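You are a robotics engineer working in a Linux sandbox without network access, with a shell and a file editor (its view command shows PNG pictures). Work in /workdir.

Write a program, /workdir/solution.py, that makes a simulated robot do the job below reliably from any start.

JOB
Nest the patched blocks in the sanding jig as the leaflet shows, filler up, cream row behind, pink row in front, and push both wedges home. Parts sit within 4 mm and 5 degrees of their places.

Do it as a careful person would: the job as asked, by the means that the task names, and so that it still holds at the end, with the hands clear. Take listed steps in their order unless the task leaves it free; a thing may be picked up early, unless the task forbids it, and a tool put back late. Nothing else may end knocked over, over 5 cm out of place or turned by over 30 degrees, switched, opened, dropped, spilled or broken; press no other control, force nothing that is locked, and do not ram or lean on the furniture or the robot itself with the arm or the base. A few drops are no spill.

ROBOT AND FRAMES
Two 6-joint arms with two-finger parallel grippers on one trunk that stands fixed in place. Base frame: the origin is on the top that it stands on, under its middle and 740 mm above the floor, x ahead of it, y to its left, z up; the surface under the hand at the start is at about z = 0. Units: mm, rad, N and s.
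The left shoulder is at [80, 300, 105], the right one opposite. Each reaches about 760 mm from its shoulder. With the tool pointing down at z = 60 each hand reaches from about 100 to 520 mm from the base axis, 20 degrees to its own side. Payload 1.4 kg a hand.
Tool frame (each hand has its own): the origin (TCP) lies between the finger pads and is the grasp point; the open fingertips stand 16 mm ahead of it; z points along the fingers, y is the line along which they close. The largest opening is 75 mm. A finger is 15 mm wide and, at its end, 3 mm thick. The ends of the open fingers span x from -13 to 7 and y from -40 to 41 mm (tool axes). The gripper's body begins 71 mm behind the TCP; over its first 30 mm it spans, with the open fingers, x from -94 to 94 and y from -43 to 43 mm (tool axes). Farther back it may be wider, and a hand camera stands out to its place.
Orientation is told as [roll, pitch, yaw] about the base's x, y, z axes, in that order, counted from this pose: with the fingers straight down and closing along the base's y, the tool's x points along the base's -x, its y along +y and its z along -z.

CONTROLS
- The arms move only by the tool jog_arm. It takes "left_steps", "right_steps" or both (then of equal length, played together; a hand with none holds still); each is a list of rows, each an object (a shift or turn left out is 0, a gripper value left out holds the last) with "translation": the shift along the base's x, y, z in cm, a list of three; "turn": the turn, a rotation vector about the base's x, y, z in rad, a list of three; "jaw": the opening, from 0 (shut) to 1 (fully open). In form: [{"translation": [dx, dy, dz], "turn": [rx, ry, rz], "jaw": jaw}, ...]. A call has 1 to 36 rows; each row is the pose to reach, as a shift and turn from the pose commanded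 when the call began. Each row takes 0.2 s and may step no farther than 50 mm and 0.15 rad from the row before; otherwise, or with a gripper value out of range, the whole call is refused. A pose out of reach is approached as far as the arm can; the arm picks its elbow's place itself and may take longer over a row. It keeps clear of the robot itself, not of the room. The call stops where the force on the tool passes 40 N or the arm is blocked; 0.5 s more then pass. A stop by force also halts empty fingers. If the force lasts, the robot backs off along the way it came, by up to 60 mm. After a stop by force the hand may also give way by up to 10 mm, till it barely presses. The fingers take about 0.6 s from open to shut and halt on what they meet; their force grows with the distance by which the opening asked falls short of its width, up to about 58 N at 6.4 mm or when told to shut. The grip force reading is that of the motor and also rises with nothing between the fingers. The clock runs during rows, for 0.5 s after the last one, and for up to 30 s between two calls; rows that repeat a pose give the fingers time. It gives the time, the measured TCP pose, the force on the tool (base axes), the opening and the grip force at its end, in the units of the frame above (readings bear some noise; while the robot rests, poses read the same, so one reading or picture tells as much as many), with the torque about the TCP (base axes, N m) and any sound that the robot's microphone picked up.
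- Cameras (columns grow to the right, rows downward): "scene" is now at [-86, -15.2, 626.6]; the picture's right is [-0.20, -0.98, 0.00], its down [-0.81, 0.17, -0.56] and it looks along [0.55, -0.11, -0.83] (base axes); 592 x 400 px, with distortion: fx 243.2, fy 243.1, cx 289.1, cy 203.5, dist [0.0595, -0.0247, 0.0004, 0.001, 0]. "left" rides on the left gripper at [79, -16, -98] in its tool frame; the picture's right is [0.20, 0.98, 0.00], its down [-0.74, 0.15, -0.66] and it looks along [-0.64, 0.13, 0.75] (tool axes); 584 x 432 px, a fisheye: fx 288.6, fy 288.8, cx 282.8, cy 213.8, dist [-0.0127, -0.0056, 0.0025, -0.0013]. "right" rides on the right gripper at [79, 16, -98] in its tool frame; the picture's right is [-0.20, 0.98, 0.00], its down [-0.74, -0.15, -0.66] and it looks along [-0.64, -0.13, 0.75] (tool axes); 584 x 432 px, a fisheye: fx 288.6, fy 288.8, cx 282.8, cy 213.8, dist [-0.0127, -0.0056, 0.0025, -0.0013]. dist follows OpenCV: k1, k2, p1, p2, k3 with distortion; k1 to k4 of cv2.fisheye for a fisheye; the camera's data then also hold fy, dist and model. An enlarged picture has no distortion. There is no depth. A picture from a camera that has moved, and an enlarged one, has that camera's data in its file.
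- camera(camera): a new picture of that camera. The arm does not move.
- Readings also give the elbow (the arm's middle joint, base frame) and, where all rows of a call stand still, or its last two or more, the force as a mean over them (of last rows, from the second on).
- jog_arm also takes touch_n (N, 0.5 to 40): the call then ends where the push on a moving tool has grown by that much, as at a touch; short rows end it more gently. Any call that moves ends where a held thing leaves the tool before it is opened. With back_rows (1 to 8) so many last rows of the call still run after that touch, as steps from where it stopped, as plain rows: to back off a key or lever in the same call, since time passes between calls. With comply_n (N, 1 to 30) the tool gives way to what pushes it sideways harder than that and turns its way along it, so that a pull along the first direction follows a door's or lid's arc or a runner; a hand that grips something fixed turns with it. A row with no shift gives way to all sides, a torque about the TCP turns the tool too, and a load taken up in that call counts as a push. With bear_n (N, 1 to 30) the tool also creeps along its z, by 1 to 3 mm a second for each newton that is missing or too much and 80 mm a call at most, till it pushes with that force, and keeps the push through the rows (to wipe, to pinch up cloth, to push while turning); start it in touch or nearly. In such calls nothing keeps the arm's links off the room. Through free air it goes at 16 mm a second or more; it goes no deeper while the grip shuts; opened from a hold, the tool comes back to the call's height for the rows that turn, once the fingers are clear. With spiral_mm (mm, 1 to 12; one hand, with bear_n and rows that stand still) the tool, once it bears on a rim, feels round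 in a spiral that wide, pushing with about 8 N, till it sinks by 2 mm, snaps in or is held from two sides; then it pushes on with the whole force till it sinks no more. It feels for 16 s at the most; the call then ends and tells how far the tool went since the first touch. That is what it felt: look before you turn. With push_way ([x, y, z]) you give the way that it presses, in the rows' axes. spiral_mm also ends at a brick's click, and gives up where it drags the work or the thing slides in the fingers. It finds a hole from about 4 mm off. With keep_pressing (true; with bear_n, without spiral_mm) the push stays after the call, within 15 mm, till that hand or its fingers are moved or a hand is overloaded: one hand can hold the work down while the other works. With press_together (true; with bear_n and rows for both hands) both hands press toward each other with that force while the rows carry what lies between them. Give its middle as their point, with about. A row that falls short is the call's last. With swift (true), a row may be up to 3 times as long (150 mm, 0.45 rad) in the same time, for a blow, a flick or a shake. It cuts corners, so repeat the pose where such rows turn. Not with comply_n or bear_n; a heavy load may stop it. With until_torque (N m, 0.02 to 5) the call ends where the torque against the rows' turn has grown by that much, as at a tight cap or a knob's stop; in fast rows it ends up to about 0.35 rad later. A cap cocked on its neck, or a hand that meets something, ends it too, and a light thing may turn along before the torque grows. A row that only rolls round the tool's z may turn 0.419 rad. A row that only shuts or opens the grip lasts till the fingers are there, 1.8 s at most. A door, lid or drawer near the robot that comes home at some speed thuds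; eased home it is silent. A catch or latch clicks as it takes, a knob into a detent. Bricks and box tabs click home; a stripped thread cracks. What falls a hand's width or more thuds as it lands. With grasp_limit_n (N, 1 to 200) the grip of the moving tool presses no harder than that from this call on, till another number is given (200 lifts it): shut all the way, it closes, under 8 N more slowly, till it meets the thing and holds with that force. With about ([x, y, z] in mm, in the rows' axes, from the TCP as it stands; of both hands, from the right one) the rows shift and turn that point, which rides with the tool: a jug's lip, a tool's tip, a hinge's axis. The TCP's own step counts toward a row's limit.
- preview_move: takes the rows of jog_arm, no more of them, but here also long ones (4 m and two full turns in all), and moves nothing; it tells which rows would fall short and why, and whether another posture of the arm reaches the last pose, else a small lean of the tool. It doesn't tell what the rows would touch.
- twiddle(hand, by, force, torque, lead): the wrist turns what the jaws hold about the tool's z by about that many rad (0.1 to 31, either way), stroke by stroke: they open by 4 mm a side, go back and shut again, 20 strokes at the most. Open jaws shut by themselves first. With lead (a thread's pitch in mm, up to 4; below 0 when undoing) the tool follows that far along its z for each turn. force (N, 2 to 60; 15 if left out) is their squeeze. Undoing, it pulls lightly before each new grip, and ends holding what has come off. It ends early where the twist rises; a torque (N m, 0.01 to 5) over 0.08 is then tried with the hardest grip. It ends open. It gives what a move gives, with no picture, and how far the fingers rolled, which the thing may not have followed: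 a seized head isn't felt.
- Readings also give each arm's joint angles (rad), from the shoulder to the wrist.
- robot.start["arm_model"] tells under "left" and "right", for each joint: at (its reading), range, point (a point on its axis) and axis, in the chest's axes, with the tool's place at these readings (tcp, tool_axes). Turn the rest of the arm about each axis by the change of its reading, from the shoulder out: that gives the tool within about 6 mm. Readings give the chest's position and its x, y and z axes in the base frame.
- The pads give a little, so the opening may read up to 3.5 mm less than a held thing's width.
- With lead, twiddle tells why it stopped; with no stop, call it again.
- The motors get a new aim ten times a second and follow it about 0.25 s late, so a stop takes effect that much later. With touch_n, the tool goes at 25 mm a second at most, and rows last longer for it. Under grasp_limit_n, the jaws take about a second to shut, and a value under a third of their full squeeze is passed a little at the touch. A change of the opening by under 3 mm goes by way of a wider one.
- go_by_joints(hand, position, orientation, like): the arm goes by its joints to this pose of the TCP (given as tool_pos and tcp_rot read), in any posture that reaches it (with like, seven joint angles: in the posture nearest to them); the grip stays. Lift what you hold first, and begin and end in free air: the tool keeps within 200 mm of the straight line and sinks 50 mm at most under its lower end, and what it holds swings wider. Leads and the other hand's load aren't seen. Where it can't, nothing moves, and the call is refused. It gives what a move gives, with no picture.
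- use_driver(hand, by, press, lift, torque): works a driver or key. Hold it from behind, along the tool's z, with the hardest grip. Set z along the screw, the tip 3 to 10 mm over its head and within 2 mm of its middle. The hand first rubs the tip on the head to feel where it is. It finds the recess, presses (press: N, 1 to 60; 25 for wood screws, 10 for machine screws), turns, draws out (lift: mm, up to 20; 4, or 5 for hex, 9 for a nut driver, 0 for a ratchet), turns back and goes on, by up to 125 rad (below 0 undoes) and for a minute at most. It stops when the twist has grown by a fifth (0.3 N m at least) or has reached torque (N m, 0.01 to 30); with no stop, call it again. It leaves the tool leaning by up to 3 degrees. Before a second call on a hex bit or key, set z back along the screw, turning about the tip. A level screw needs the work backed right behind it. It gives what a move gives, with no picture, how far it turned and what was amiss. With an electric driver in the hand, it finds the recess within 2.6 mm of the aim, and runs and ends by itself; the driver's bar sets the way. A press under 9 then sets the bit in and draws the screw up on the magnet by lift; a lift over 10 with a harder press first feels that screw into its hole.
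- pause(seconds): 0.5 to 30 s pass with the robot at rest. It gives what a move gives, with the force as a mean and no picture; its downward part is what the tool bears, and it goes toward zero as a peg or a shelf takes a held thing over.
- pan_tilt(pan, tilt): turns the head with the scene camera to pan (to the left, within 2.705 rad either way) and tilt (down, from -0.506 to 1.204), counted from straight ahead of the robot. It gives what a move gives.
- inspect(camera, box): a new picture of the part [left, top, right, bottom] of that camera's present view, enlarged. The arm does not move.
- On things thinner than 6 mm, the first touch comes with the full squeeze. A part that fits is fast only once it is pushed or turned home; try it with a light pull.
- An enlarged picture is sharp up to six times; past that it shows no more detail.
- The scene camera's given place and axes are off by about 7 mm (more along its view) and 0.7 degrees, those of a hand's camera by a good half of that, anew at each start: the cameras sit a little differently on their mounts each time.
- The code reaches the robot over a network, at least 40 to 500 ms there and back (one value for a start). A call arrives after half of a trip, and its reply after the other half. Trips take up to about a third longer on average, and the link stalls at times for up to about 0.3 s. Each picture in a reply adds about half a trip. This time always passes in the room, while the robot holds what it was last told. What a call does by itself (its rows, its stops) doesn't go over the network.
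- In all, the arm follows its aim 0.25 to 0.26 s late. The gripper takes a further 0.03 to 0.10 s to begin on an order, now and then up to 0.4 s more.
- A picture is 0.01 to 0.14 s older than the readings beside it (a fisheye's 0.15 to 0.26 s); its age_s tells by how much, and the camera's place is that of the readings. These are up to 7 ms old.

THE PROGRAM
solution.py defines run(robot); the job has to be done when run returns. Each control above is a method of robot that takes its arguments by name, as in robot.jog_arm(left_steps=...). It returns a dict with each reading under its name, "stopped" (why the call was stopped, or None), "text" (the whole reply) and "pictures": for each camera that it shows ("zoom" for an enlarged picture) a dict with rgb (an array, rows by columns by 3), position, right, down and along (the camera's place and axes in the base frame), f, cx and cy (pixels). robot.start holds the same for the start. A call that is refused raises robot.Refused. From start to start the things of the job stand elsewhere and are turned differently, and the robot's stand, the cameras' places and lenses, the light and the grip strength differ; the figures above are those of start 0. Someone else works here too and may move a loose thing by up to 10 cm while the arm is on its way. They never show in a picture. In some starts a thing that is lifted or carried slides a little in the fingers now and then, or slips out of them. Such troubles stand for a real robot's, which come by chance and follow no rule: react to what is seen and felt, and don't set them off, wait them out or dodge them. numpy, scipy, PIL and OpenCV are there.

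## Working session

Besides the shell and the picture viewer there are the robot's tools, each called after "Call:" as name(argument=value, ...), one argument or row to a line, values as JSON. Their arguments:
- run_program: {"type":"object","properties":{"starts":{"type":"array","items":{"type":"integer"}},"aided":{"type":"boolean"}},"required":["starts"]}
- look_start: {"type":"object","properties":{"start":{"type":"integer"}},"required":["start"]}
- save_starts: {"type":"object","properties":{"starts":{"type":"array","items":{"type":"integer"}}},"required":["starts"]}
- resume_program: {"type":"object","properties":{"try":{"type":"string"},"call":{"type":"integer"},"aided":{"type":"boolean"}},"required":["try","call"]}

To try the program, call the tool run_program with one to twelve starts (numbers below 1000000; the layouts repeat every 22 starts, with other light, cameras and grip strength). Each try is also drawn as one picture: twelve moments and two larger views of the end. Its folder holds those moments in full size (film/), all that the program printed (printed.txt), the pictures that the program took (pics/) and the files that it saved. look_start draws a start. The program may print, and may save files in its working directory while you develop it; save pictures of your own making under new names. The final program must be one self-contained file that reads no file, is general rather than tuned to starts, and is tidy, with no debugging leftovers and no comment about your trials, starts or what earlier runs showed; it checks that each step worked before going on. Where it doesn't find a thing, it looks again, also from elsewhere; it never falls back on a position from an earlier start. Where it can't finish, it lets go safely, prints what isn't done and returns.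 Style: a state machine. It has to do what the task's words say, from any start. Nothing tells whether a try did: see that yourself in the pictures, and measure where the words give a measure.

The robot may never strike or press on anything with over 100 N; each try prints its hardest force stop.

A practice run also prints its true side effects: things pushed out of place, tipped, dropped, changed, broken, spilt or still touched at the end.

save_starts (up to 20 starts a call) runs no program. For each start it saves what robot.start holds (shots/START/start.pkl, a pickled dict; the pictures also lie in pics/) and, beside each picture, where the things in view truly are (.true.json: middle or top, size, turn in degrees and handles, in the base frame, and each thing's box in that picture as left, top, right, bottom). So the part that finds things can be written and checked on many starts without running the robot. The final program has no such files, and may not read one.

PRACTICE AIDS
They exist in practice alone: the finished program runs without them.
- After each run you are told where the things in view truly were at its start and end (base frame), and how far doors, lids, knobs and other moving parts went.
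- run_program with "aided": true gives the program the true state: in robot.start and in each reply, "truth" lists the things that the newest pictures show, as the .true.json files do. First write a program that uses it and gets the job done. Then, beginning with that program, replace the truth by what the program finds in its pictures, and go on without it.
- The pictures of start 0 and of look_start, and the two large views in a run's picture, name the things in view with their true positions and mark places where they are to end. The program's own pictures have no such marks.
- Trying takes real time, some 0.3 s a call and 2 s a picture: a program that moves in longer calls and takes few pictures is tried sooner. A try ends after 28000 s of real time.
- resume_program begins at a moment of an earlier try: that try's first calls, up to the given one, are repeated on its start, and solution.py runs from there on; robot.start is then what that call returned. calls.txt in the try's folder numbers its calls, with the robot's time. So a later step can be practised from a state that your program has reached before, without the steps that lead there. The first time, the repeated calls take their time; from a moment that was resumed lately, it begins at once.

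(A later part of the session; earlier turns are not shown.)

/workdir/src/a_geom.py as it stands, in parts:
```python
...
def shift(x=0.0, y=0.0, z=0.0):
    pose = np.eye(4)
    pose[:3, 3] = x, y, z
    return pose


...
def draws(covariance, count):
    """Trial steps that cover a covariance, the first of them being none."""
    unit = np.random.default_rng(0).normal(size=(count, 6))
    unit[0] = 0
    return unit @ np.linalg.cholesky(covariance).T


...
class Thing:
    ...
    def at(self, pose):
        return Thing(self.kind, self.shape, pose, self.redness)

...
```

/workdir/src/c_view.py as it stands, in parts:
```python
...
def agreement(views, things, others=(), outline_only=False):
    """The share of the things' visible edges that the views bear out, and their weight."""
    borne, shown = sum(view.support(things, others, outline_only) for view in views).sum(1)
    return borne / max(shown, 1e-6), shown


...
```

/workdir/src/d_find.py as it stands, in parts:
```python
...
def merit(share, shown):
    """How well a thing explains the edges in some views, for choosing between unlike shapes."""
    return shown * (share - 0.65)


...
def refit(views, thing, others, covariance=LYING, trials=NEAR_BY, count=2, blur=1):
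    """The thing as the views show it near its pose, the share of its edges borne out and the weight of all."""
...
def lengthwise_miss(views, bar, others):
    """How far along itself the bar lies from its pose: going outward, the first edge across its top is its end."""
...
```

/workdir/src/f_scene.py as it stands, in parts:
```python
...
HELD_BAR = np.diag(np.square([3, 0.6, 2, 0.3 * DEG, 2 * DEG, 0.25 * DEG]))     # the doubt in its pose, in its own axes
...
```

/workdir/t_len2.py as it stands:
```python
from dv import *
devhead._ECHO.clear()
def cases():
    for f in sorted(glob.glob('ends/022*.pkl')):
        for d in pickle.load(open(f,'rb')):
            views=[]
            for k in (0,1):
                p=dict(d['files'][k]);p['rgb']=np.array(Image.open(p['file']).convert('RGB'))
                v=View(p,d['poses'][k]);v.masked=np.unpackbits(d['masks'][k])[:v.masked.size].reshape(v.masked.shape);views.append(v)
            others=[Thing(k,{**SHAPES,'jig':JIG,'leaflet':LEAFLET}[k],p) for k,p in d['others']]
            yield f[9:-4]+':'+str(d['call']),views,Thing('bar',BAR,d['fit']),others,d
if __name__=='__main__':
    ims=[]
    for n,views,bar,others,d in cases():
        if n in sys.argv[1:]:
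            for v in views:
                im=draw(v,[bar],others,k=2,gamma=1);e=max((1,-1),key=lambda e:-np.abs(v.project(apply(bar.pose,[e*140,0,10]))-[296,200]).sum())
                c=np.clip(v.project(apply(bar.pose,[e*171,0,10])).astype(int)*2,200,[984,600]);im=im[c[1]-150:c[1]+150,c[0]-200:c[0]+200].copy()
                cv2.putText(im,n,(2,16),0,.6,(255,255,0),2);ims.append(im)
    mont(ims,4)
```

```bash
cd /workdir; sed -i "s/v=View(p,d\['poses'\]\[k\]);/v=View(p);v.pose=d['poses'][k];/" t_len2.py; cat > t_wide.py <<'E'
from t_len2 import *
XS=np.arange(-120,121,5)
def curve(views,bar,others): return np.array([merit(*agreement(views,[bar.at(bar.pose@shift(x))],others)) for x in XS])
def tell(m):
    k=np.argmax(m-np.abs(XS)/20);far=np.abs(XS)>=15
    return f'best {XS[k]:4d} gain {m[k]-m[XS==0][0]:5.1f} far {m[far].max()-m[XS==0][0]:5.1f}'
def fit(views,bar,others):
    axes=np.kron(np.eye(2),bar.pose[:3,:3]);cov=axes@HELD_BAR@axes.T
    return refit(views,bar,others,cov,draws(4*cov,8000),4)
if __name__=='__main__':
  for n,views,bar,others,d in cases():
    bar=bar.at(bar.pose@shift(lengthwise_miss(views,bar,others)));out=[n,tell(curve(views,bar,others))]
    for off in (25,-55):
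        f,sh,sn=fit(views,bar.at(bar.pose@shift(off)),others);out+=['|%.2f'%sh,tell(curve(views,f,others))[:-10]]
    print(*out)
E
time python3 t_wide.py
```

```text
start24:44 best    0 gain   0.0 far  -8.8 |0.92 best   10 gain   3.2 |0.97 best   55 gain  15.4
start24:49 best    0 gain   0.0 far -13.0 |0.96 best    0 gain   0.0 |0.95 best   55 gain  17.9
start24:287 best    0 gain   0.0 far  -6.1 |0.87 best  -25 gain  11.4 |0.74 best   30 gain  20.6
start24:292 best    0 gain   0.0 far  -6.6 |0.90 best  -30 gain  10.4 |0.83 best   30 gain  11.6
start27:43 best    0 gain   0.0 far  -7.5 |0.90 best  -20 gain  14.8 |0.93 best   55 gain  18.3
start27:48 best    0 gain   0.0 far  -8.0 |0.89 best  -25 gain  13.3 |0.91 best   55 gain  19.5
start27:53 best    0 gain   0.0 far  -6.6 |0.90 best  -25 gain   6.7 |0.91 best   55 gain  21.2
start27:57 best    0 gain   0.0 far  -9.0 |0.91 best    0 gain   0.0 |0.91 best   55 gain  16.5
start27:62 best    0 gain   0.0 far  -6.6 |0.89 best  -25 gain  11.3 |0.92 best   55 gain  20.2
start27:66 best    0 gain   0.0 far  -3.7 |0.93 best    0 gain   0.0 |0.92 best   55 gain  16.1
start27:71 best    5 gain   1.3 far  -7.0 |0.90 best  -25 gain  14.5 |0.93 best   60 gain  19.3
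start27:76 best   -5 gain   0.5 far  -4.3 |0.88 best  -25 gain  11.8 |0.90 best   50 gain  16.7
start27:80 best   10 gain   1.0 far  -4.0 |0.90 best  -20 gain   3.0 |0.91 best   65 gain  18.3
start27:85 best    0 gain   0.0 far  -5.6 |0.91 best  -25 gain  11.3 |0.93 best   55 gain  19.5
start27:90 best    0 gain   0.0 far  -4.9 |0.90 best  -20 gain   4.3 |0.91 best   55 gain  17.0
start27:94 best    0 gain   0.0 far  -4.0 |0.90 best    0 gain   0.0 |0.90 best   55 gain  16.9
start27:99 best    0 gain   0.0 far  -7.3 |0.90 best  -25 gain  13.6 |0.92 best   55 gain  17.0
start27:334 best    0 gain   0.0 far  -7.7 |0.91 best  -15 gain   1.1 |0.92 best   55 gain  14.8
start27:339 best    0 gain   0.0 far -21.2 |0.83 best  -25 gain  16.6 |0.89 best   55 gain  11.0
start43:47 best    0 gain   0.0 far -14.2 |0.94 best  -25 gain  17.1 |0.83 best   35 gain  14.8
start43:52 best    0 gain   0.0 far  -6.2 |0.94 best  -25 gain   6.5 |0.86 best   30 gain  19.8
start43:285 best    0 gain   0.0 far  -7.3 |0.89 best  -25 gain  10.1 |0.79 best   25 gain  17.4
start43:290 best    0 gain   0.0 far -12.2 |0.93 best  -25 gain  10.6 |0.86 best   30 gain  10.8
start52:45 best    0 gain   0.0 far -11.6 |0.90 best  -15 gain  14.6 |0.97 best   55 gain  18.7
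start52:50 best    0 gain   0.0 far  -5.8 |0.98 best    0 gain   0.0 |0.97 best   55 gain  12.7
start52:296 best    0 gain   0.0 far  -8.3 |0.91 best  -25 gain  14.9 |0.79 best   30 gain  21.3
start52:301 best    0 gain   0.0 far -14.2 |0.93 best  -25 gain  17.4 |0.84 best   30 gain  17.4
start56:44 best    0 gain   0.0 far -14.2 |0.93 best  -25 gain  18.0 |0.78 best   55 gain  37.0
start56:49 best    0 gain   0.0 far  -7.9 |0.96 best  -25 gain   9.6 |0.83 best   30 gain  27.8
start56:257 best    0 gain   0.0 far -12.3 |0.89 best  -25 gain  17.8 |0.78 best   35 gain  22.2
start56:262 best    0 gain   0.0 far -18.6 |0.92 best  -25 gain  20.6 |0.82 best   30 gain  28.8
start57:43 best    0 gain   0.0 far -10.9 |0.91 best  -25 gain  12.0 |0.77 best   40 gain  34.1
start57:48 best    0 gain   0.0 far -17.3 |0.90 best  -25 gain  15.3 |0.80 best   35 gain  29.1
start57:291 best    0 gain   0.0 far  -7.0 |0.87 best  -10 gain   6.3 |0.88 best   55 gain  19.3
start57:296 best    0 gain   0.0 far -14.2 |0.86 best  -25 gain  11.2 |0.97 best   55 gain  18.0
start57:301 best    0 gain   0.0 far  -8.8 |0.89 best  -25 gain   6.5 |0.95 best   55 gain  15.2
start81:242 best    0 gain   0.0 far -15.4 |0.82 best    0 gain   0.0 |0.73 best   55 gain  28.3
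start81:247 best    5 gain   1.3 far  -9.0 |0.84 best  -10 gain   4.1 |0.75 best   60 gain  23.7
start85:206 best    0 gain   0.0 far -10.3 |0.77 best  -25 gain  10.7 |0.66 best   45 gain  14.5
start85:211 best    0 gain   0.0 far -10.5 |0.83 best  -30 gain  11.6 |0.69 best   40 gain  20.7
start85:215 best    0 gain   0.0 far -10.3 |0.80 best  -25 gain  12.3 |0.70 best   45 gain  16.5
start85:220 best    0 gain   0.0 far -10.0 |0.82 best  -25 gain  17.1 |0.73 best   35 gain  15.9
start85:224 best    0 gain   0.0 far  -8.3 |0.81 best  -25 gain  12.0 |0.69 best   45 gain  19.5
start85:229 best   -5 gain   1.3 far  -9.7 |0.83 best  -25 gain  16.3 |0.71 best   35 gain  16.4
start85:535 best    0 gain   0.0 far -15.7 |0.83 best  -25 gain  17.0 |0.77 best   45 gain  20.9
start85:540 best    0 gain   0.0 far -14.5 |0.83 best  -25 gain  13.2 |0.73 best   40 gain  19.2
real	0m46.729s
user	0m45.872s
sys	0m0.516s
```

```bash
cd /workdir && cmp solution.py old/final_024.py && diff -r src old/src_024 && wc -l src/* solution.py && cat src/h_job.py
```

```text
   252 src/a_geom.py
   195 src/b_model.py
   236 src/c_view.py
   199 src/d_find.py
   275 src/e_arm.py
   348 src/f_scene.py
   592 src/g_plan.py
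   406 src/h_job.py
    15 src/head.txt
    11 src/z_collect.py
    20 src/z_probe.py
    41 src/z_tip.py
  2487 solution.py
  5077 total
from g_plan import *


# ---------------------------------------------------------------- the job, as a state machine

SQUEEZE, TOUCH, PUSH = 40.0, 12.0, 22.0     # N
DRAW = 30.0                                 # N; the friction of a nearly straight elbow reads as a large force
OVERSHOOT = {BAR: 28.0, WEDGE: 17.0}        # how far the soft arm is aimed beyond a push's end
HIGHEST = {BLOCK: 11, BAR: 5, WEDGE: 9}     # how far above the board a part may at most be let go
PATIENCE, MOST_STEPS = 10, 90               # troubles without progress; steps in all


class Job:
    """Each state does one step, checks it, and returns the next state."""

    def __init__(self, robot):
        self.rig = Rig(robot)
        self.scene = Scene(self.rig)
        self.planner = Planner(self.scene)
        self.move = None
        self.trained = False
        self.pushed, self.pushes = set(), []    # places pushed home since the rows last changed; all pushes
        self.troubles = self.steps = self.most_filled = self.tries = self.searches = 0

    def run(self):
        state = self.calibrate
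        while state:
            trace("STATE", state.__name__)  #dev
            try:
                state = state()
            except (Trouble, np.linalg.LinAlgError) as trouble:
                arm = self.move and self.move.arm
                self.note_trouble(trouble, arm, arm and arm.tool)
                state = self.recover if self.troubles <= PATIENCE + 2 else self.let_go

    def note_trouble(self, trouble, arm=None, tool=None):
        """Tells of a step that failed, and makes the arm shun the pose at which it did."""
        print(f"trouble: {trouble}")
        trace("TROUBLE", trouble)  #dev
        self.troubles += 1
        if arm:
            arm.shunned.append(tool)

    # ------------------------------------------------------------ moves that the states share

    def travel(self, arm, goal, opening=None):
        obstacles = self.scene.obstacles() + self.rig.other(arm).body()
        span = arm.opening if opening is None else opening
        radii = RADII if self.scene.jig else (210,)
        for margin, stops in product((9, 4, 0), [[]] if arm.held else [[], [parked_tool(arm.side)]]):
            ways = [route(arm, a, b, span, obstacles, arm.held, radii, margin)
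                    for a, b in zip([arm.tool] + stops, stops + [goal])]
            if all(ways):
                arm.local_error = np.zeros(6)
                arm.go(sum(ways, []), opening, pace=0.7 if arm.held else 1.0)
                return
        raise Trouble(f"the {arm.name} arm has no free way")

    def park(self, *arms):
        for arm in arms:
            if apart(arm.tool, parked_tool(arm.side))[0] > 60:
                self.travel(arm, parked_tool(arm.side), min(arm.opening, 50))

    def come_over(self, arm, part, hover, opening):
        """Brings the hand to where hover() says, and makes sure by sight that the part is under it."""
        self.park(self.rig.other(arm))
        self.travel(arm, hover(), opening)
        if not self.sees(arm, part):
            self.scene.forget(part)
            raise Trouble(f"the {NAMES[part.kind]} is not where it was")
        goal = hover()
        for slack in (1, 1.5, 3):
            distance, angle = apart(arm.tool, goal)
            if distance < 6 * slack and angle < 4 * DEG * slack:
                return
            arm.go([[goal]], pace=0.5)
            if self.sees(arm, part) is False:
                break
        raise Trouble(f"the hand doesn't get over the {NAMES[part.kind]}")

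    def sees(self, arm, part):
        """Whether the hand's camera shows the part about where it should lie; None if too little of it shows."""
        return self.scene.track([self.scene.look(arm, sure=False, moved=part)], part)

    def holds(self, arm):
        return abs(arm.opening - self.move.grip.width + 1) < 4.5

    def check_hold(self, arm):
        if not self.holds(arm):
            raise Trouble(f"the {NAMES[self.move.part.kind]} is not between the fingers")

    # ------------------------------------------------------------ getting to know the bench

    def calibrate(self):
        for arm in self.rig.arms:
            if not arm.find_mount():
                raise Trouble(f"the {arm.name} hand's camera doesn't show the fingers")
        return self.survey

    def survey(self):
        self.move = None
        self.park(*self.rig.arms)
        if not self.scene.survey():
            self.rig.call("pan_tilt", pan=(0.0, 0.6, -0.6)[self.troubles % 3], tilt=0.95)
            raise Trouble("the jig is not in sight")
        self.searches = 0
        return self.search if self.trained else self.train

    def train(self):
        """Each hand looks at the bench from a few sides, which shows how its arm's readings err."""
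        self.trained = True
        for arm in self.rig.arms:
            self.park(self.rig.other(arm))
            bearing, radius = polar(arm.side, self.scene.jig.pose @ shift(-90))[:2]
            for swing, nearer, twist in ((0, 210, 0), (-0.3, 110, 1.0), (0.3, 110, -1.0)):
                tool = from_polar(arm.side, [bearing + swing, np.clip(radius - nearer, 240, 420), 115, twist, 0, 0])
                if self.planner.can_come(arm, tool, WIDEST):
                    self.travel(arm, tool, WIDEST)
                    self.scene.look(arm, sure=False)
        return self.search

    def search(self):
        """Looks with a hand's camera for parts that the head's camera didn't find."""
        if len(self.scene.parts) < len(PLACES) and self.searches < 10:
            for arm, tool, seen in self.planner.viewpoints()[:25]:
                if self.planner.can_come(arm, tool, WIDEST):
                    self.searches += 1
                    self.scene.unseen[seen] = 0
                    self.park(self.rig.other(arm))
                    self.travel(arm, tool, WIDEST)
                    self.scene.look_for_parts(arm)
                    return self.search
        return self.choose

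    # ------------------------------------------------------------ choosing the next step

    def places_left(self):
        return [place for place in PLACES if not self.scene.occupant(place) or place.push and place not in self.pushed]

    def is_spent(self):
        return self.troubles >= PATIENCE or self.steps > MOST_STEPS

    def choose(self):
        places = self.places_left()
        if len(PLACES) - len(places) > self.most_filled:
            self.most_filled, self.troubles = len(PLACES) - len(places), 0
        self.steps += 1
        if not places or self.is_spent():
            return self.review
        if self.scene.changed:
            return self.survey
        self.move, self.tries = None, 0
        return self.begin(self.planner.next_move(places), f"no part in sight can be brought to be the {places[0].name}")

    def begin(self, move, otherwise):
        if not move:
            raise Trouble(otherwise)
        self.move = move
        if isinstance(move, Stroke):
            state = self.push if move.place else self.slide
        else:
            state = self.carry if move.arm.held else self.approach
        trace("PLAN", move.place and move.place.name, getattr(move, "top", state.__name__), move.arm.name, move.part.kind, xyw(self.scene.on_jig(move.part)), *([polar(move.arm.side, t) for t in move.tools()[1:]] + [xyw(inverse(self.scene.jig.pose) @ getattr(move, "expected", move.part.pose))] if isinstance(move, Stroke) else [xyw(inverse(self.scene.jig.pose) @ move.goal), move.opening, polar(move.arm.side, move.part.pose @ move.grip.pose), polar(move.arm.side, move.goal @ move.grip.pose)]))  #dev
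        return state

    # ------------------------------------------------------------ moving a part

    def approach(self):
        move = self.move
        self.come_over(move.arm, move.part, lambda: move.way_in()[0], max(move.opening, 50))
        return self.grasp

    def grasp(self):
        move, arm = self.move, self.move.arm
        hover, near, tool = move.way_in()
        arm.go([[near]], move.opening, pace=0.5)
        arm.go([[tool]], pace=0.3, touch_n=TOUCH)
        if arm.tool[2, 3] > tool[2, 3] + 1.8:
            arm.go([[raised(tool, tool[2, 3] - arm.tool[2, 3])]], pace=0.3, touch_n=TOUCH)
        if arm.tool[2, 3] > tool[2, 3] + 3.5:
            raise Trouble(f"the fingers don't get down beside the {NAMES[move.part.kind]}")
        arm.set_jaw(0, grasp_limit_n=SQUEEZE)
        self.check_hold(arm)
        self.scene.parts.remove(move.part)
        arm.held, arm.gripped = move.part.at(inverse(arm.tool) @ move.part.pose), inverse(move.grip.pose)
        if move.place and apart(move.part.pose, move.goal)[0] < 12 and not move.place.push:
            return self.adjust
        arm.go([[near], [hover]], pace=0.4)
        self.check_hold(arm)
        arm.snap(self.scene.things())
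        return self.carry

    def carry(self):
        move, arm = self.move, self.move.arm
        self.travel(arm, move.way_down()[0])
        self.check_hold(arm)
        return self.seat if move.place else self.tip_over if move.tilts else self.set_down

    def set_down(self):
        move, arm = self.move, self.move.arm
        self.scene.look(arm, sure=False)
        tool = move.way_down()[1]
        arm.go([[raised(tool, 10)]], pace=0.5)
        arm.move([[raised(tool, -1)]], pace=0.3, touch_n=TOUCH)
        self.check_hold(arm)
        if arm.tool[2, 3] > tool[2, 3] + 6:
            raise Trouble(f"something lies under the {NAMES[move.part.kind]}")
        return self.release

    def tip_over(self):
        """Stands the tilted part on its edge and draws the fingers from under it; the survey tells how it lies."""
        move, arm = self.move, self.move.arm
        self.scene.look(arm, sure=False)
        tool = move.way_down()[1]
        arm.go([[raised(tool, 14)]], pace=0.5)
        arm.move([[raised(tool, -8)]], pace=0.2, touch_n=TOUCH)
        trace("TIP", step_between(tool, arm.tool) * U, step_between(arm.aim, arm.reading) * U)  #dev
        self.check_hold(arm)
        self.scene.lose(arm)
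        arm.relax(move.release)
        back = shift(*move.goal[:3, 2] * (move.grip.bite + 22)) @ arm.tool
        arm.go([[back], [above(arm, back, 50)]], pace=0.3)
        return self.survey

    def seat(self):
        """Lowers the held part into the jig, past one edge at a time, till it hangs just over the board."""
        move, arm = self.move, self.move.arm
        self.tries += 1
        if self.tries > 5:
            raise Trouble(f"the {move.place.name} doesn't go in")
        self.scene.look(arm)
        if not self.planner.can_put(move, margin=-3.5):
            raise Trouble(f"the {NAMES[move.part.kind]} has slid too far in the fingers")
        poses = self.planner.entry(move)
        tools = [pose @ inverse(arm.held.pose) for pose in poses]
        distance, angle = apart(arm.tool, tools[0])
        arm.go([[tools[0]]], pace=0.4)
        if distance > 16 or angle > 4 * DEG:
            return self.seat
        arm.move([[tool] for tool in tools[1:]], pace=0.3, touch_n=TOUCH)
        self.check_hold(arm)
        return self.adjust

    def adjust(self):
        """Looks whether the held part is down in its place, and slides it by what it is off."""
        move, arm = self.move, self.move.arm
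        foot, highest = move.part.shape.foot, HIGHEST[move.part.shape]
        for slides in range(4):
            self.scene.look(arm)
            misses = apply(arm.load.pose, foot) - apply(move.goal, foot)
            off, up = np.linalg.norm(misses[:, :2], axis=1).max(), misses[:, 2].max()
            trace("SEAT", self.tries, slides, step_between(inverse(self.scene.jig.pose) @ move.goal, self.scene.on_jig(arm.load)) * U)  #dev
            if off < 2.3 + slides and up < (highest if slides else 4.5):
                return self.release
            if off > 12 or up > 1.5 * highest or slides == 3:
                break
            tool = shift(*arm.lead(2)[:2]) @ move.way_down()[1]
            arm.move([[raised(arm.tool, 3)], [raised(tool, max(up, HOVER) + 3)]], pace=0.3, touch_n=TOUCH)
            arm.move([[raised(tool, HOVER)]], pace=0.3, touch_n=TOUCH)
            self.check_hold(arm)
        arm.go([[raised(arm.tool, OVER_JIG - arm.load.pose[2, 3])]], pace=0.3)
        self.check_hold(arm)
        return self.seat

    def release(self):
        move, arm = self.move, self.move.arm
        move.part.pose = levelled(arm.load.pose, self.scene.floor_at(arm.load.pose))
        high = arm.load.pose[2, 3] > BOARD + 4
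        self.scene.put_down(move.part)
        arm.held = None
        if move.place and move.place.kind != "wedge":
            self.pushed.clear()
        arm.relax(move.release)
        arm.go([[raised(arm.tool, move.grip.bite + 8)], [above(arm, arm.tool, 38)]], pace=0.5)
        return self.press if high and move.part.shape is BLOCK else self.verify

    def press(self):
        """Presses down a block that was let go high, in case it hangs between its neighbours."""
        move, arm = self.move, self.move.arm
        tool = raised(move.part.pose @ move.grip.pose, move.grip.bite)
        arm.set_jaw(0)
        arm.move([[raised(tool, 14)], [raised(tool, -5)]], pace=0.3, touch_n=TOUCH)
        trace("PRESSED", step_between(tool, arm.tool) * U)  #dev
        arm.go([[raised(tool, 12)], [above(arm, tool, 30)]], pace=0.4)
        arm.set_jaw(move.release)
        return self.verify

    def verify(self):
        move, arm = self.move, self.move.arm
        if not self.sees(arm, move.part):
            raise Trouble(f"the {NAMES[move.part.kind]} doesn't lie where it was put")
        return self.choose

    def slide(self):
        """Slides a part with shut fingers."""
        move, arm = self.move, self.move.arm
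        self.come_over(arm, move.part, lambda: move.tools()[0], 0)
        start, end = (drawn_in(arm, tool) for tool in move.tools()[1:])
        self.scene.forget(move.part)
        arm.move([[raised(start, 30)], [start]], pace=0.3, touch_n=TOUCH)
        arm.move([line(start, end, 3)], pace=0.2, touch_n=DRAW)
        arm.go([[raised(arm.tool, 20)], [above(arm, arm.tool, 45)]], pace=0.4)
        return self.follow

    def follow(self):
        """Surveys the bench, and checks that the slid part has left its spot."""
        move, state = self.move, self.survey()
        start, end = move.tools()[1:]
        if any(apart(part.pose, move.part.pose)[0] < apart(start, end)[0] / 5 for part in self.scene.parts):
            self.note_trouble(f"the {NAMES[move.part.kind]} didn't follow the fingers", move.arm, start)
        else:
            self.troubles = 0
        return state

    def push(self):
        move, arm, place = self.move, self.move.arm, self.move.place
        hover, before, end = move.tools()
        self.come_over(arm, move.part, lambda: hover, 0)
        way = self.scene.jig.pose[:3, :2] @ place.push
        beyond = OVERSHOOT[move.part.shape] + min(16, 8 * self.pushes.count(place))
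        self.pushes.append(place)
        arm.go([[hover], [before]], pace=0.3, touch_n=TOUCH)
        arm.move([line(before, shift(*beyond * way) @ end, 10)], pace=0.3, touch_n=PUSH)
        trace("PUSHED", (arm.tool[:3, 3] - end[:3, 3]) @ way, step_between(end, arm.tool) * U)  #dev
        short = max(0, (end[:3, 3] - arm.tool[:3, 3]) @ way)
        back = shift(*-(short + 4) * way) @ end
        arm.go([[back], [raised(back, 25)], [above(arm, back, 45)]], pace=0.4)
        move.part.pose = shift(*-short * way) @ self.scene.jig.pose @ place.pose
        self.scene.confirm([self.scene.look(arm, sure=False, moved=move.part)], move.part)
        if self.scene.occupant(place):
            self.pushed.add(place)
            return self.inspect if place is FRONT_BAR else self.choose
        if place is FRONT_BAR:
            return self.unjam
        raise Trouble(f"the {place.name} is not home")

    def unjam(self):
        bar = self.move.part
        self.troubles += 1
        self.inspect()
        return self.begin(bar in self.scene.parts and self.planner.unjamming(bar), "the front bar is not home")

    def inspect(self):
        """Checks closely with the head's camera how the parts sit in the jig."""
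        self.move = None
        self.park(*self.rig.arms)
        self.scene.inspect()
        trace("INSPECT", [tuple(np.round((self.scene.miss(q, p.pose) * U)[[0, 1, 5]], 1).tolist()) for p in PLACES for q in self.scene.parts if q.kind == p.kind and np.linalg.norm(self.scene.miss(q, p.pose)[:3]) < 20])  #dev
        return self.choose

    # ------------------------------------------------------------ mending and ending

    def recover(self):
        """Lifts the hands clear, sets down what is held, and starts over from a fresh look."""
        for arm in self.rig.arms:
            if arm.held and arm.opening < 8:
                self.scene.lose(arm)
            if not arm.held and 3 < arm.opening < WIDEST - 20 and self.move and arm is self.move.arm:
                arm.relax(arm.opening + 6)
            if arm.tool[2, 3] < 85:
                arm.move([[raised(arm.tool, 15)], [above(arm, arm.tool, 40)]], pace=0.4)
            if leg := self.planner.sidestep(arm):
                arm.move([leg], pace=0.4)
            if arm.held:
                state = self.begin(self.planner.unloading(self.move), "there is no spot to set the part down")
                return self.shed if arm.askew or not self.holds(arm) else state
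        return self.survey if all(arm.mount is not None for arm in self.rig.arms) else self.calibrate

    def shed(self):
        """Lowers a part that hangs askew in the fingers till it rests on the table."""
        move, arm = self.move, self.move.arm
        hover, tool = move.way_down()
        self.travel(arm, above(arm, hover, 35))
        arm.move([[hover], [tool]], pace=0.3, touch_n=TOUCH)
        self.scene.lose(arm)
        arm.relax(move.release + 8)
        arm.go([[above(arm, arm.tool, 50)]], pace=0.3)
        return self.survey

    def review(self):
        self.inspect()
        scene = self.scene
        self.pushed -= {place for place in WEDGES if not scene.is_home(place)}
        if self.places_left() and not self.is_spent():
            self.troubles += 1
            return self.search
        return self.report

    def let_go(self):
        """Lowers what is still held till it rests, opens the fingers and lifts the hands."""
        for arm in self.rig.arms:
            with suppress(Trouble):
                if arm.held:
                    arm.move([[raised(arm.tool, -arm.load.pose[2, 3])]], pace=0.3, touch_n=TOUCH)
                    arm.held = None
                    arm.relax(arm.opening + 10)
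                arm.move([[above(arm, arm.tool, max(0, 100 - arm.tool[2, 3]))]], pace=0.4)
        return self.report

    def report(self):
        left = [place.name for place in PLACES if not self.scene.is_home(place)]
        print("not done: " + ", ".join(left) if left else "done: all parts sit in their places")


def run(robot):
    Job(robot).run()
```

```bash
cd /workdir && cat src/f_scene.py && cat t_wide.py
```

```text
from e_arm import *


# ---------------------------------------------------------------- what lies where

PINKISH, FILLER_SHADE = 0.035, 0.22     # in tones: a pink top is redder than this, and filler darker than its top
HELD_BAR = np.diag(np.square([3, 0.6, 2, 0.3 * DEG, 2 * DEG, 0.25 * DEG]))     # the doubt in its pose, in its own axes

# How near its place a part has to be (mm, rad): as it is laid in, once the rows are pushed together, and in the end.
LAID, READY, HOME = (6.5, 8 * DEG), (3.3, 4 * DEG), (3.9, 4.8 * DEG)


class Scene:
    """The jig, the leaflet and the parts, as last seen."""

    def __init__(self, rig):
        self.rig = rig
        self.jig = self.leaflet = None
        self.parts, self.misfits = [], []   # misfits lie near their places, but not near enough
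        self.changed = False                # whether a part has gone from where it lay since the last survey
        self.lost = []                      # such parts and dropped ones, where they last were
        self.camera_error, self.whole = np.eye(4), None     # how the head's camera really sits; its last full view
        self.cells = self.unseen = None     # spots on the bench, and how much each is worth a look

    def things(self, but=None):
        return [thing for thing in [self.jig, self.leaflet] + self.parts if thing and thing is not but]

    def obstacles(self, but=None):
        wall = [Thing("wall", WALL, self.jig.pose)] if self.jig else []
        return self.things(but) + wall + [TABLE]

    def bench(self):
        return Area(self.jig.pose, (-520, 230), (-600, 600))

    def board(self):
        return Area(self.jig.pose, (-260, 80), (-260, 260))

    def missing(self, shape):
        kinds = [kind for kind in COUNTS if SHAPES[kind] is shape]
        return sum(COUNTS[kind] for kind in kinds) - sum(part.shape.upright is shape for part in self.parts)

    # ------------------------------------------------------------ the head's camera

    def head_view(self, box=None):
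        view = self.rig.view("scene", box)
        view.pose = view.told @ self.camera_error
        view.mask_out(self.rig.bodies(), 1)
        return view

    def close_up(self, pose, solid):
        """An enlarged picture that holds the solid at that pose."""
        pixels = self.whole.project(apply(pose, solid.reshape(-1, 3)))
        size = np.array(self.whole.rgb.shape[1::-1])
        half = size * np.clip((np.ptp(pixels, axis=0) / size).max() * 1.06, 1 / 6, 1) / 2
        middle = np.clip((pixels.min(0) + pixels.max(0)) / 2, half, size - half)
        return self.head_view([*(middle - half), *(middle + half)])

    def tiles(self, whole):
        """Enlarged pictures that cover the bench."""
        pixels = whole.project(self.bench().grid(20, 20)).reshape(-1, 2)
        pixels = pixels[whole.usable(pixels)]
        size = np.array(whole.rgb.shape[1::-1]) / 2.8
        low, high = pixels.min(0), pixels.max(0)
        counts = np.ceil((high - low - 6) / (size - 6)).astype(int)
        corners = lattice(*[np.linspace(a, max(a, b - s), n) for a, b, s, n in zip(low, high, size, counts)])
        views = []
        for corner in corners:
            inside = ((pixels >= corner) & (pixels <= corner + size)).all(1)
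            if inside.sum() > 15:
                views.append(self.head_view([*corner, *np.minimum(corner + size, whole.rgb.shape[1::-1])]))
                pixels = pixels[~inside]
        return views

    def find_jig(self, whole):
        """Finds the jig, and from its known size how the head's camera really sits."""
        note_table_tone(whole, Area(np.eye(4), (0, 550), (-450, 450)), [])
        for pose in candidates([whole], JIG, Area(np.eye(4), (50, 800), (-650, 650)), 0, 3, pitch=4.0):
            jig = Thing("jig", JIG, pose)
            fit_thing([whole], jig, [], spread(5, 0.001, 0.001, 2), (3, 2, 2))
            view = self.close_up(jig.pose, JIG.corners)
            share, _, view.pose, _ = find_camera(view, [jig], [], view.told, spread(7, 8, 0.7, 0.7), enough=0.97)
            trace("jig", xyw(jig.pose), share, step_between(view.told, view.pose) * U)  #dev
            if share > 0.8:
                self.jig, self.camera_error = jig, inverse(view.told) @ view.pose
                whole.pose = whole.told @ self.camera_error
                return True
        return False

    def find_leaflet(self, whole):
        fits = []
        for y in (-140, -70, 0, 70, 140):
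            leaflet = Thing("leaflet", LEAFLET, self.jig.pose @ shift(130, y))
            trials = lattice(np.arange(-60, 61, 5), np.arange(-50, 51, 5), [0], [0], [0], np.arange(-14, 15) * DEG)
            trials[:, :2] = trials[:, :2] @ self.jig.pose[:2, :2].T
            step = best_steps(whole, [leaflet], [], leaflet.pose[:3, 3], trials, blur=1)[0]
            leaflet.pose = nudged(leaflet.pose, step)
            fit_thing([whole], leaflet, [], spread(10, 0.001, 0.001, 3), (5, 4, 3, 2, 2))
            fits.append((agreement([whole], [leaflet])[0], leaflet))
        share, leaflet = max(fits, key=lambda fit: fit[0])
        trace("leaflet", xyw(inverse(self.jig.pose) @ leaflet.pose), [round(f[0], 2) for f in fits])  #dev
        if share > 0.5:
            self.leaflet = leaflet

    # ------------------------------------------------------------ the parts

    def name(self, views, part):
        """Gives the part its kind by the tone of its top, if that shows and suits its shape."""
        tones, filler = (tones_at(views, apply(part.pose, points), self.things(but=part))
                         for points in (top_face(part.shape, 3)[2], apply(FILLER, lattice([-2, 2], [-1, 1], [0]))))
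        if len(tones) < 6 or likeness(tones, part.shape).mean() < 0.4:
            return
        if part.shape is BLOCK: trace("filler", len(filler) and float(np.median(tones[:, 2]) - np.median(filler[:, 2])))  #dev
        if part.shape is BLOCK and len(filler) and np.median(tones[:, 2]) - np.median(filler[:, 2]) < FILLER_SHADE:
            return
        part.redness = np.median(tones[:, 0])
        part.kind = {BAR: "bar", WEDGE: "wedge", BLOCK: "pink" if part.redness > PINKISH else "cream"}[part.shape]

    def sort_blocks(self):
        """With all blocks in sight and falling into two halves by tone, the redder half is pink."""
        blocks = sorted((part for part in self.parts if part.shape is BLOCK), key=lambda part: part.redness)
        steps = np.diff([block.redness for block in blocks])
        if len(blocks) == COUNTS["cream"] + COUNTS["pink"] and steps.argmax() == COUNTS["cream"] - 1:
            for k, block in enumerate(blocks):
                block.kind = "cream" if k < COUNTS["cream"] else "pink"
            trace("redness", np.array([block.redness for block in blocks]))  #dev

    def overlaps(self, part):
        return clearance(np.vstack([part.skin(), apply(part.pose, part.shape.inside)]), self.things(but=part), 1) < -4

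    def floor_at(self, pose):
        return BOARD if self.jig.gap(np.r_[pose[:2, 3], 1]) < 0 else 0.0

    def fit_lying(self, views, part):
        """Fits a part that lies flat. Returns the share of its edges borne out and the weight of all."""
        others = self.things(but=part)
        part.pose = refit(views, part, others)[0].pose
        if part.shape is BAR:
            slid = [part.at(part.pose @ shift(x)) for x in np.arange(-120, 121, 4)]
            part.pose = max(slid, key=lambda bar: np.prod(agreement(views, [bar], others))).pose
            fit_thing(views, part, others, LYING)
        return agreement(views, [part], others)

    def find_parts(self, views, area, floor=0.0):
        """Looks in the views for the parts that are missing."""
        for shape in (BAR, WEDGE, BLOCK):
            if not self.missing(shape):
                continue
            found, poses = [], candidates(views, shape, area, floor, 18 if shape is BLOCK else 6)
            for pose in poses + [self.jig.pose @ place.pose for place in PLACES if SHAPES[place.kind] is shape]:
                part = Thing(None, shape, pose)
                own = in_sight(views, part)
                if own and self.floor_at(pose) == floor and not self.overlaps(part):
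                    found.append((*self.fit_lying(own, part), part, own))
            for share, shown, part, own in sorted(found, key=lambda fit: -fit[0] ** 4 * fit[1]):
                if share > 0.8 and shown > 30 and self.missing(shape) and not self.overlaps(part):
                    self.name(own, part)
                    if part.kind:
                        self.parts.append(part)
                if share > 0.6 and (part.kind or not self.overlaps(part)): trace("part", part.kind, xyw(self.on_jig(part)), floor, share, shown)  #dev
        self.sort_blocks()

    def find_fallen(self, views, lost):
        """Looks round where a part was lost whether it has come to lie on another face."""
        shape, blanked = lost.shape.upright, [view.without(self.parts) for view in views]
        for spot in patches(blanked, shape, Area(shift(*lost.pose[:2, 3]), (-170, 170), (-170, 170)), 3):
            near = guesses(blanked, [shape, *OVERTURNED[shape]], shift(*spot, self.floor_at(shift(*spot))), 14)
            fits = [refit(own, part, self.things()) for part in near if (own := in_sight(views, part))]
            fits = [(merit(share, shown), part) for part, share, shown in fits
                    if share > 0.8 and shown > 30 and not self.overlaps(part)]
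            for m, part in fits: trace("fallen", [shape, *OVERTURNED[shape]].index(part.shape), step_between(np.eye(4), self.on_jig(part)) * U, m)  #dev
            if fits:
                part = max(fits, key=lambda fit: fit[0])[1]
                if part.shape.is_upright:
                    self.name(in_sight(views, part), part)
                else:
                    part.kind = lost.kind
                if part.kind:
                    self.parts.append(part)
                    return

    def find_lost(self, views):
        for lost in self.lost[:-4:-1]:
            if self.missing(lost.shape.upright) and lost.shape is not BAR:
                self.find_fallen(views, lost)
        self.lost = [lost for lost in self.lost if self.missing(lost.shape.upright)]

    def track(self, views, part):
        """Refits a known part. Returns whether the views show it there, or None if they show too little."""
        own = in_sight(views, part)
        if not own:
            return None
        trial, share, shown = refit(own, part, self.things(but=part))
        trace("track", part.kind, xyw(self.on_jig(trial)), xyw(trial.pose) - xyw(part.pose), share, shown)  #dev
        if shown < (18 if share > 0.88 else 30):
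            return None
        found = bool(share > 0.6 and self.jig.gap(apply(trial.pose, trial.shape.rim) + [0, 0, 2]).min() > -1.8)
        if found:
            part.pose = trial.pose
        return found

    def confirm(self, views, part):
        """Refits a part, afresh from its place if it has one, and forgets it if the views deny it."""
        found = self.track(views, part)
        for place in PLACES:
            if found is False and self.sits(part, place):
                twin = part.at(self.jig.pose @ place.pose)
                self.parts.remove(part)
                found = self.track(views, twin)
                self.parts.append(part)
                part.pose = twin.pose
        if found is False:
            self.forget(part)

    def forget(self, part):
        self.parts.remove(part)
        self.lost.append(part)
        self.changed = True

    def lose(self, arm):
        """Notes where the held part has left the hand."""
        self.lost.append(arm.load)
        arm.held = None

    def put_down(self, part):
        self.parts.append(part)
        self.misfits = [other for other in self.misfits if other is not part]

    def survey(self):
        """Brings everything up to date with the head's camera. Returns whether the jig is in sight."""
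        whole = self.whole = self.head_view()
        if not self.jig and not self.find_jig(whole):
            return False
        if not self.leaflet:
            self.find_leaflet(whole)
        views = self.tiles(whole)
        for view in views:
            note_table_tone(view, self.bench(), self.things())
        for part in list(self.parts):
            self.confirm(views, part)
        self.changed = False
        self.find_parts(views, self.bench())
        self.find_parts(views, self.board(), BOARD)
        self.find_lost(views)
        self.cells = self.bench().grid(25, 15).reshape(-1, 3)
        seen = np.any([view.usable(view.project(self.cells)) for view in views], axis=0)
        self.unseen = np.where(seen, 0.03, 1.0) * (np.abs(apply(inverse(self.jig.pose), self.cells)[:, 1]) < 540)
        for lost in self.lost:
            self.unseen += np.linalg.norm((self.cells - lost.pose[:3, 3])[:, :2], axis=1) < 100
        return True

    def overlooks(self, poses):
        """Whether the head's camera sees all round each of the poses while the arms are parked."""
        points = swept(poses, lattice([-60, 0, 60], [-60, 0, 60], [20]))
        return self.whole.usable(self.whole.project(points)).reshape(len(poses), -1).all(1)

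    def inspect(self):
        """Refits the parts in the jig in enlarged pictures, and notes those that sit too loosely."""
        views = [self.close_up(self.jig.pose, prism(box(-165, 25, y - 105, y + 105), 0, FENCE)) for y in (-95, 95)]
        for part in [part for part in self.parts if not self.is_loose(part)]:
            self.confirm(views, part)
        self.misfits, within = [], HOME if any(map(self.occupant, WEDGES)) else READY
        self.misfits = [part for place in PLACES
                        if not place.push and (part := self.occupant(place)) and not self.sits(part, place, within)]

    def look(self, arm, sure=True, moved=None):
        """Takes a picture with the hand's camera, finds the hand from it, and checks the parts near by.

        A part that may have moved serves to find the hand only if the other things leave its place in doubt.
        """
        view = arm.snap(self.things())
        robot = self.rig.other(arm).body() + arm.body()[4:6]
        marks = [self.jig] + [part for part in self.parts if part is not moved]
        tries = [(marks, 100), (marks + [moved], 25)] if moved else [(marks, 25)]
        located = any(arm.locate(view, things, self.things() + robot, least) for things, least in tries)
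        if sure and not located:
            raise Trouble(f"the {arm.name} hand's camera doesn't show what was expected")
        view.mask_out(robot)
        for part in [part for part in self.parts if located and part is not moved]:
            if apart(part.pose, arm.tool)[0] < 90 + part.shape.radius:
                if not self.is_loose(part):
                    self.track([view], part)
                else:
                    share, shown = agreement([view], [part], self.things())
                    self.changed |= bool(share < 0.4 and shown > 50)
        if sure and arm.held and arm.held.shape is BAR:
            self.look_at_ends(arm)
        return view

    def look_at_ends(self, arm):
        """Refits a held bar with the head's camera, which tells far better how it lies lengthwise."""
        bar = arm.load
        views = [self.close_up(bar.pose, prism(box(x - 50, x + 50, -30, 30), 0, 20)) for x in (-140, 140)]
        axes = np.kron(np.eye(2), bar.pose[:3, :3])
        covariance = axes @ HELD_BAR @ axes.T
        fitted, share, shown = refit(views, bar, self.things(), covariance, draws(4 * covariance, 8000), 4)
        trace("ends", share, shown, step_between(self.on_jig(bar), self.on_jig(fitted)) * U)  #dev
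        if share > 0.7 and shown > 20:
            arm.held.pose = inverse(arm.tool) @ fitted.pose @ shift(lengthwise_miss(views, fitted, self.things()))
        elif shown > 60:
            raise Trouble("the head's camera doesn't show the bar in the fingers")

    def look_for_parts(self, arm):
        view = self.look(arm, sure=False)
        ahead = view.pose[:3, 3] + 200 * view.pose[:3, 2]
        area = Area(shift(*ahead[:2]), (-240, 240), (-240, 240))
        note_table_tone(view, area, self.things())
        for floor in (0.0, BOARD):
            self.find_parts([view], area, floor)
        self.find_lost([view])

    # ------------------------------------------------------------ parts and places

    def on_jig(self, part):
        return inverse(self.jig.pose) @ part.pose

    def is_loose(self, part):
        return bool(part.pose[2, 3] < BOARD / 2)

    def miss(self, part, pose):
        """The step from a pose in the jig's frame to the part, in that frame."""
        turns = (0, np.pi) if part.shape is BAR else (0,)
        steps = [step_between(pose @ turn(z=angle), self.on_jig(part)) for angle in turns]
        return min(steps, key=lambda step: np.linalg.norm(step[3:]))

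    def sits(self, part, place, within=LAID):
        if part.kind != place.kind or not part.shape.is_upright or part in self.misfits:
            return False
        off, turned = np.linalg.norm(self.miss(part, place.pose).reshape(2, 3), axis=1)
        return off < within[0] and turned < within[1] and off + turned * part.shape.radius < 10

    def occupant(self, place):
        return next((part for part in self.parts if self.sits(part, place)), None)

    def is_home(self, place):
        return any(self.sits(part, place, HOME) for part in self.parts)

    def spare(self):
        """The parts that are in no place."""
        return [part for part in self.parts if not any(self.sits(part, place) for place in PLACES)]

    def is_lined_up(self, part, place):
        """Whether the part lies on the board where a push takes it to the place."""
        if not place.push or part.kind != place.kind or not part.shape.is_upright or self.is_loose(part):
            return False
        miss, way = self.miss(part, place.pose), np.r_[place.push, 0]
        along = miss[:3] @ way
        before, across, turned = {BAR: (20, 5, 5 * DEG), WEDGE: (85, 14, 12 * DEG)}[part.shape]
        return -before < along < 6 and np.linalg.norm(miss[:3] - along * way) < across and abs(miss[5]) < turned
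from t_len2 import *
XS=np.arange(-120,121,5)
def curve(views,bar,others): return np.array([merit(*agreement(views,[bar.at(bar.pose@shift(x))],others)) for x in XS])
def tell(m):
    k=np.argmax(m-np.abs(XS)/20);far=np.abs(XS)>=15
    return f'best {XS[k]:4d} gain {m[k]-m[XS==0][0]:5.1f} far {m[far].max()-m[XS==0][0]:5.1f}'
def fit(views,bar,others):
    axes=np.kron(np.eye(2),bar.pose[:3,:3]);cov=axes@HELD_BAR@axes.T
    return refit(views,bar,others,cov,draws(4*cov,8000),4)
if __name__=='__main__':
  for n,views,bar,others,d in cases():
    bar=bar.at(bar.pose@shift(lengthwise_miss(views,bar,others)));out=[n,tell(curve(views,bar,others))]
    for off in (25,-55):
        f,sh,sn=fit(views,bar.at(bar.pose@shift(off)),others);out+=['|%.2f'%sh,tell(curve(views,f,others))[:-10]]
    print(*out)
```

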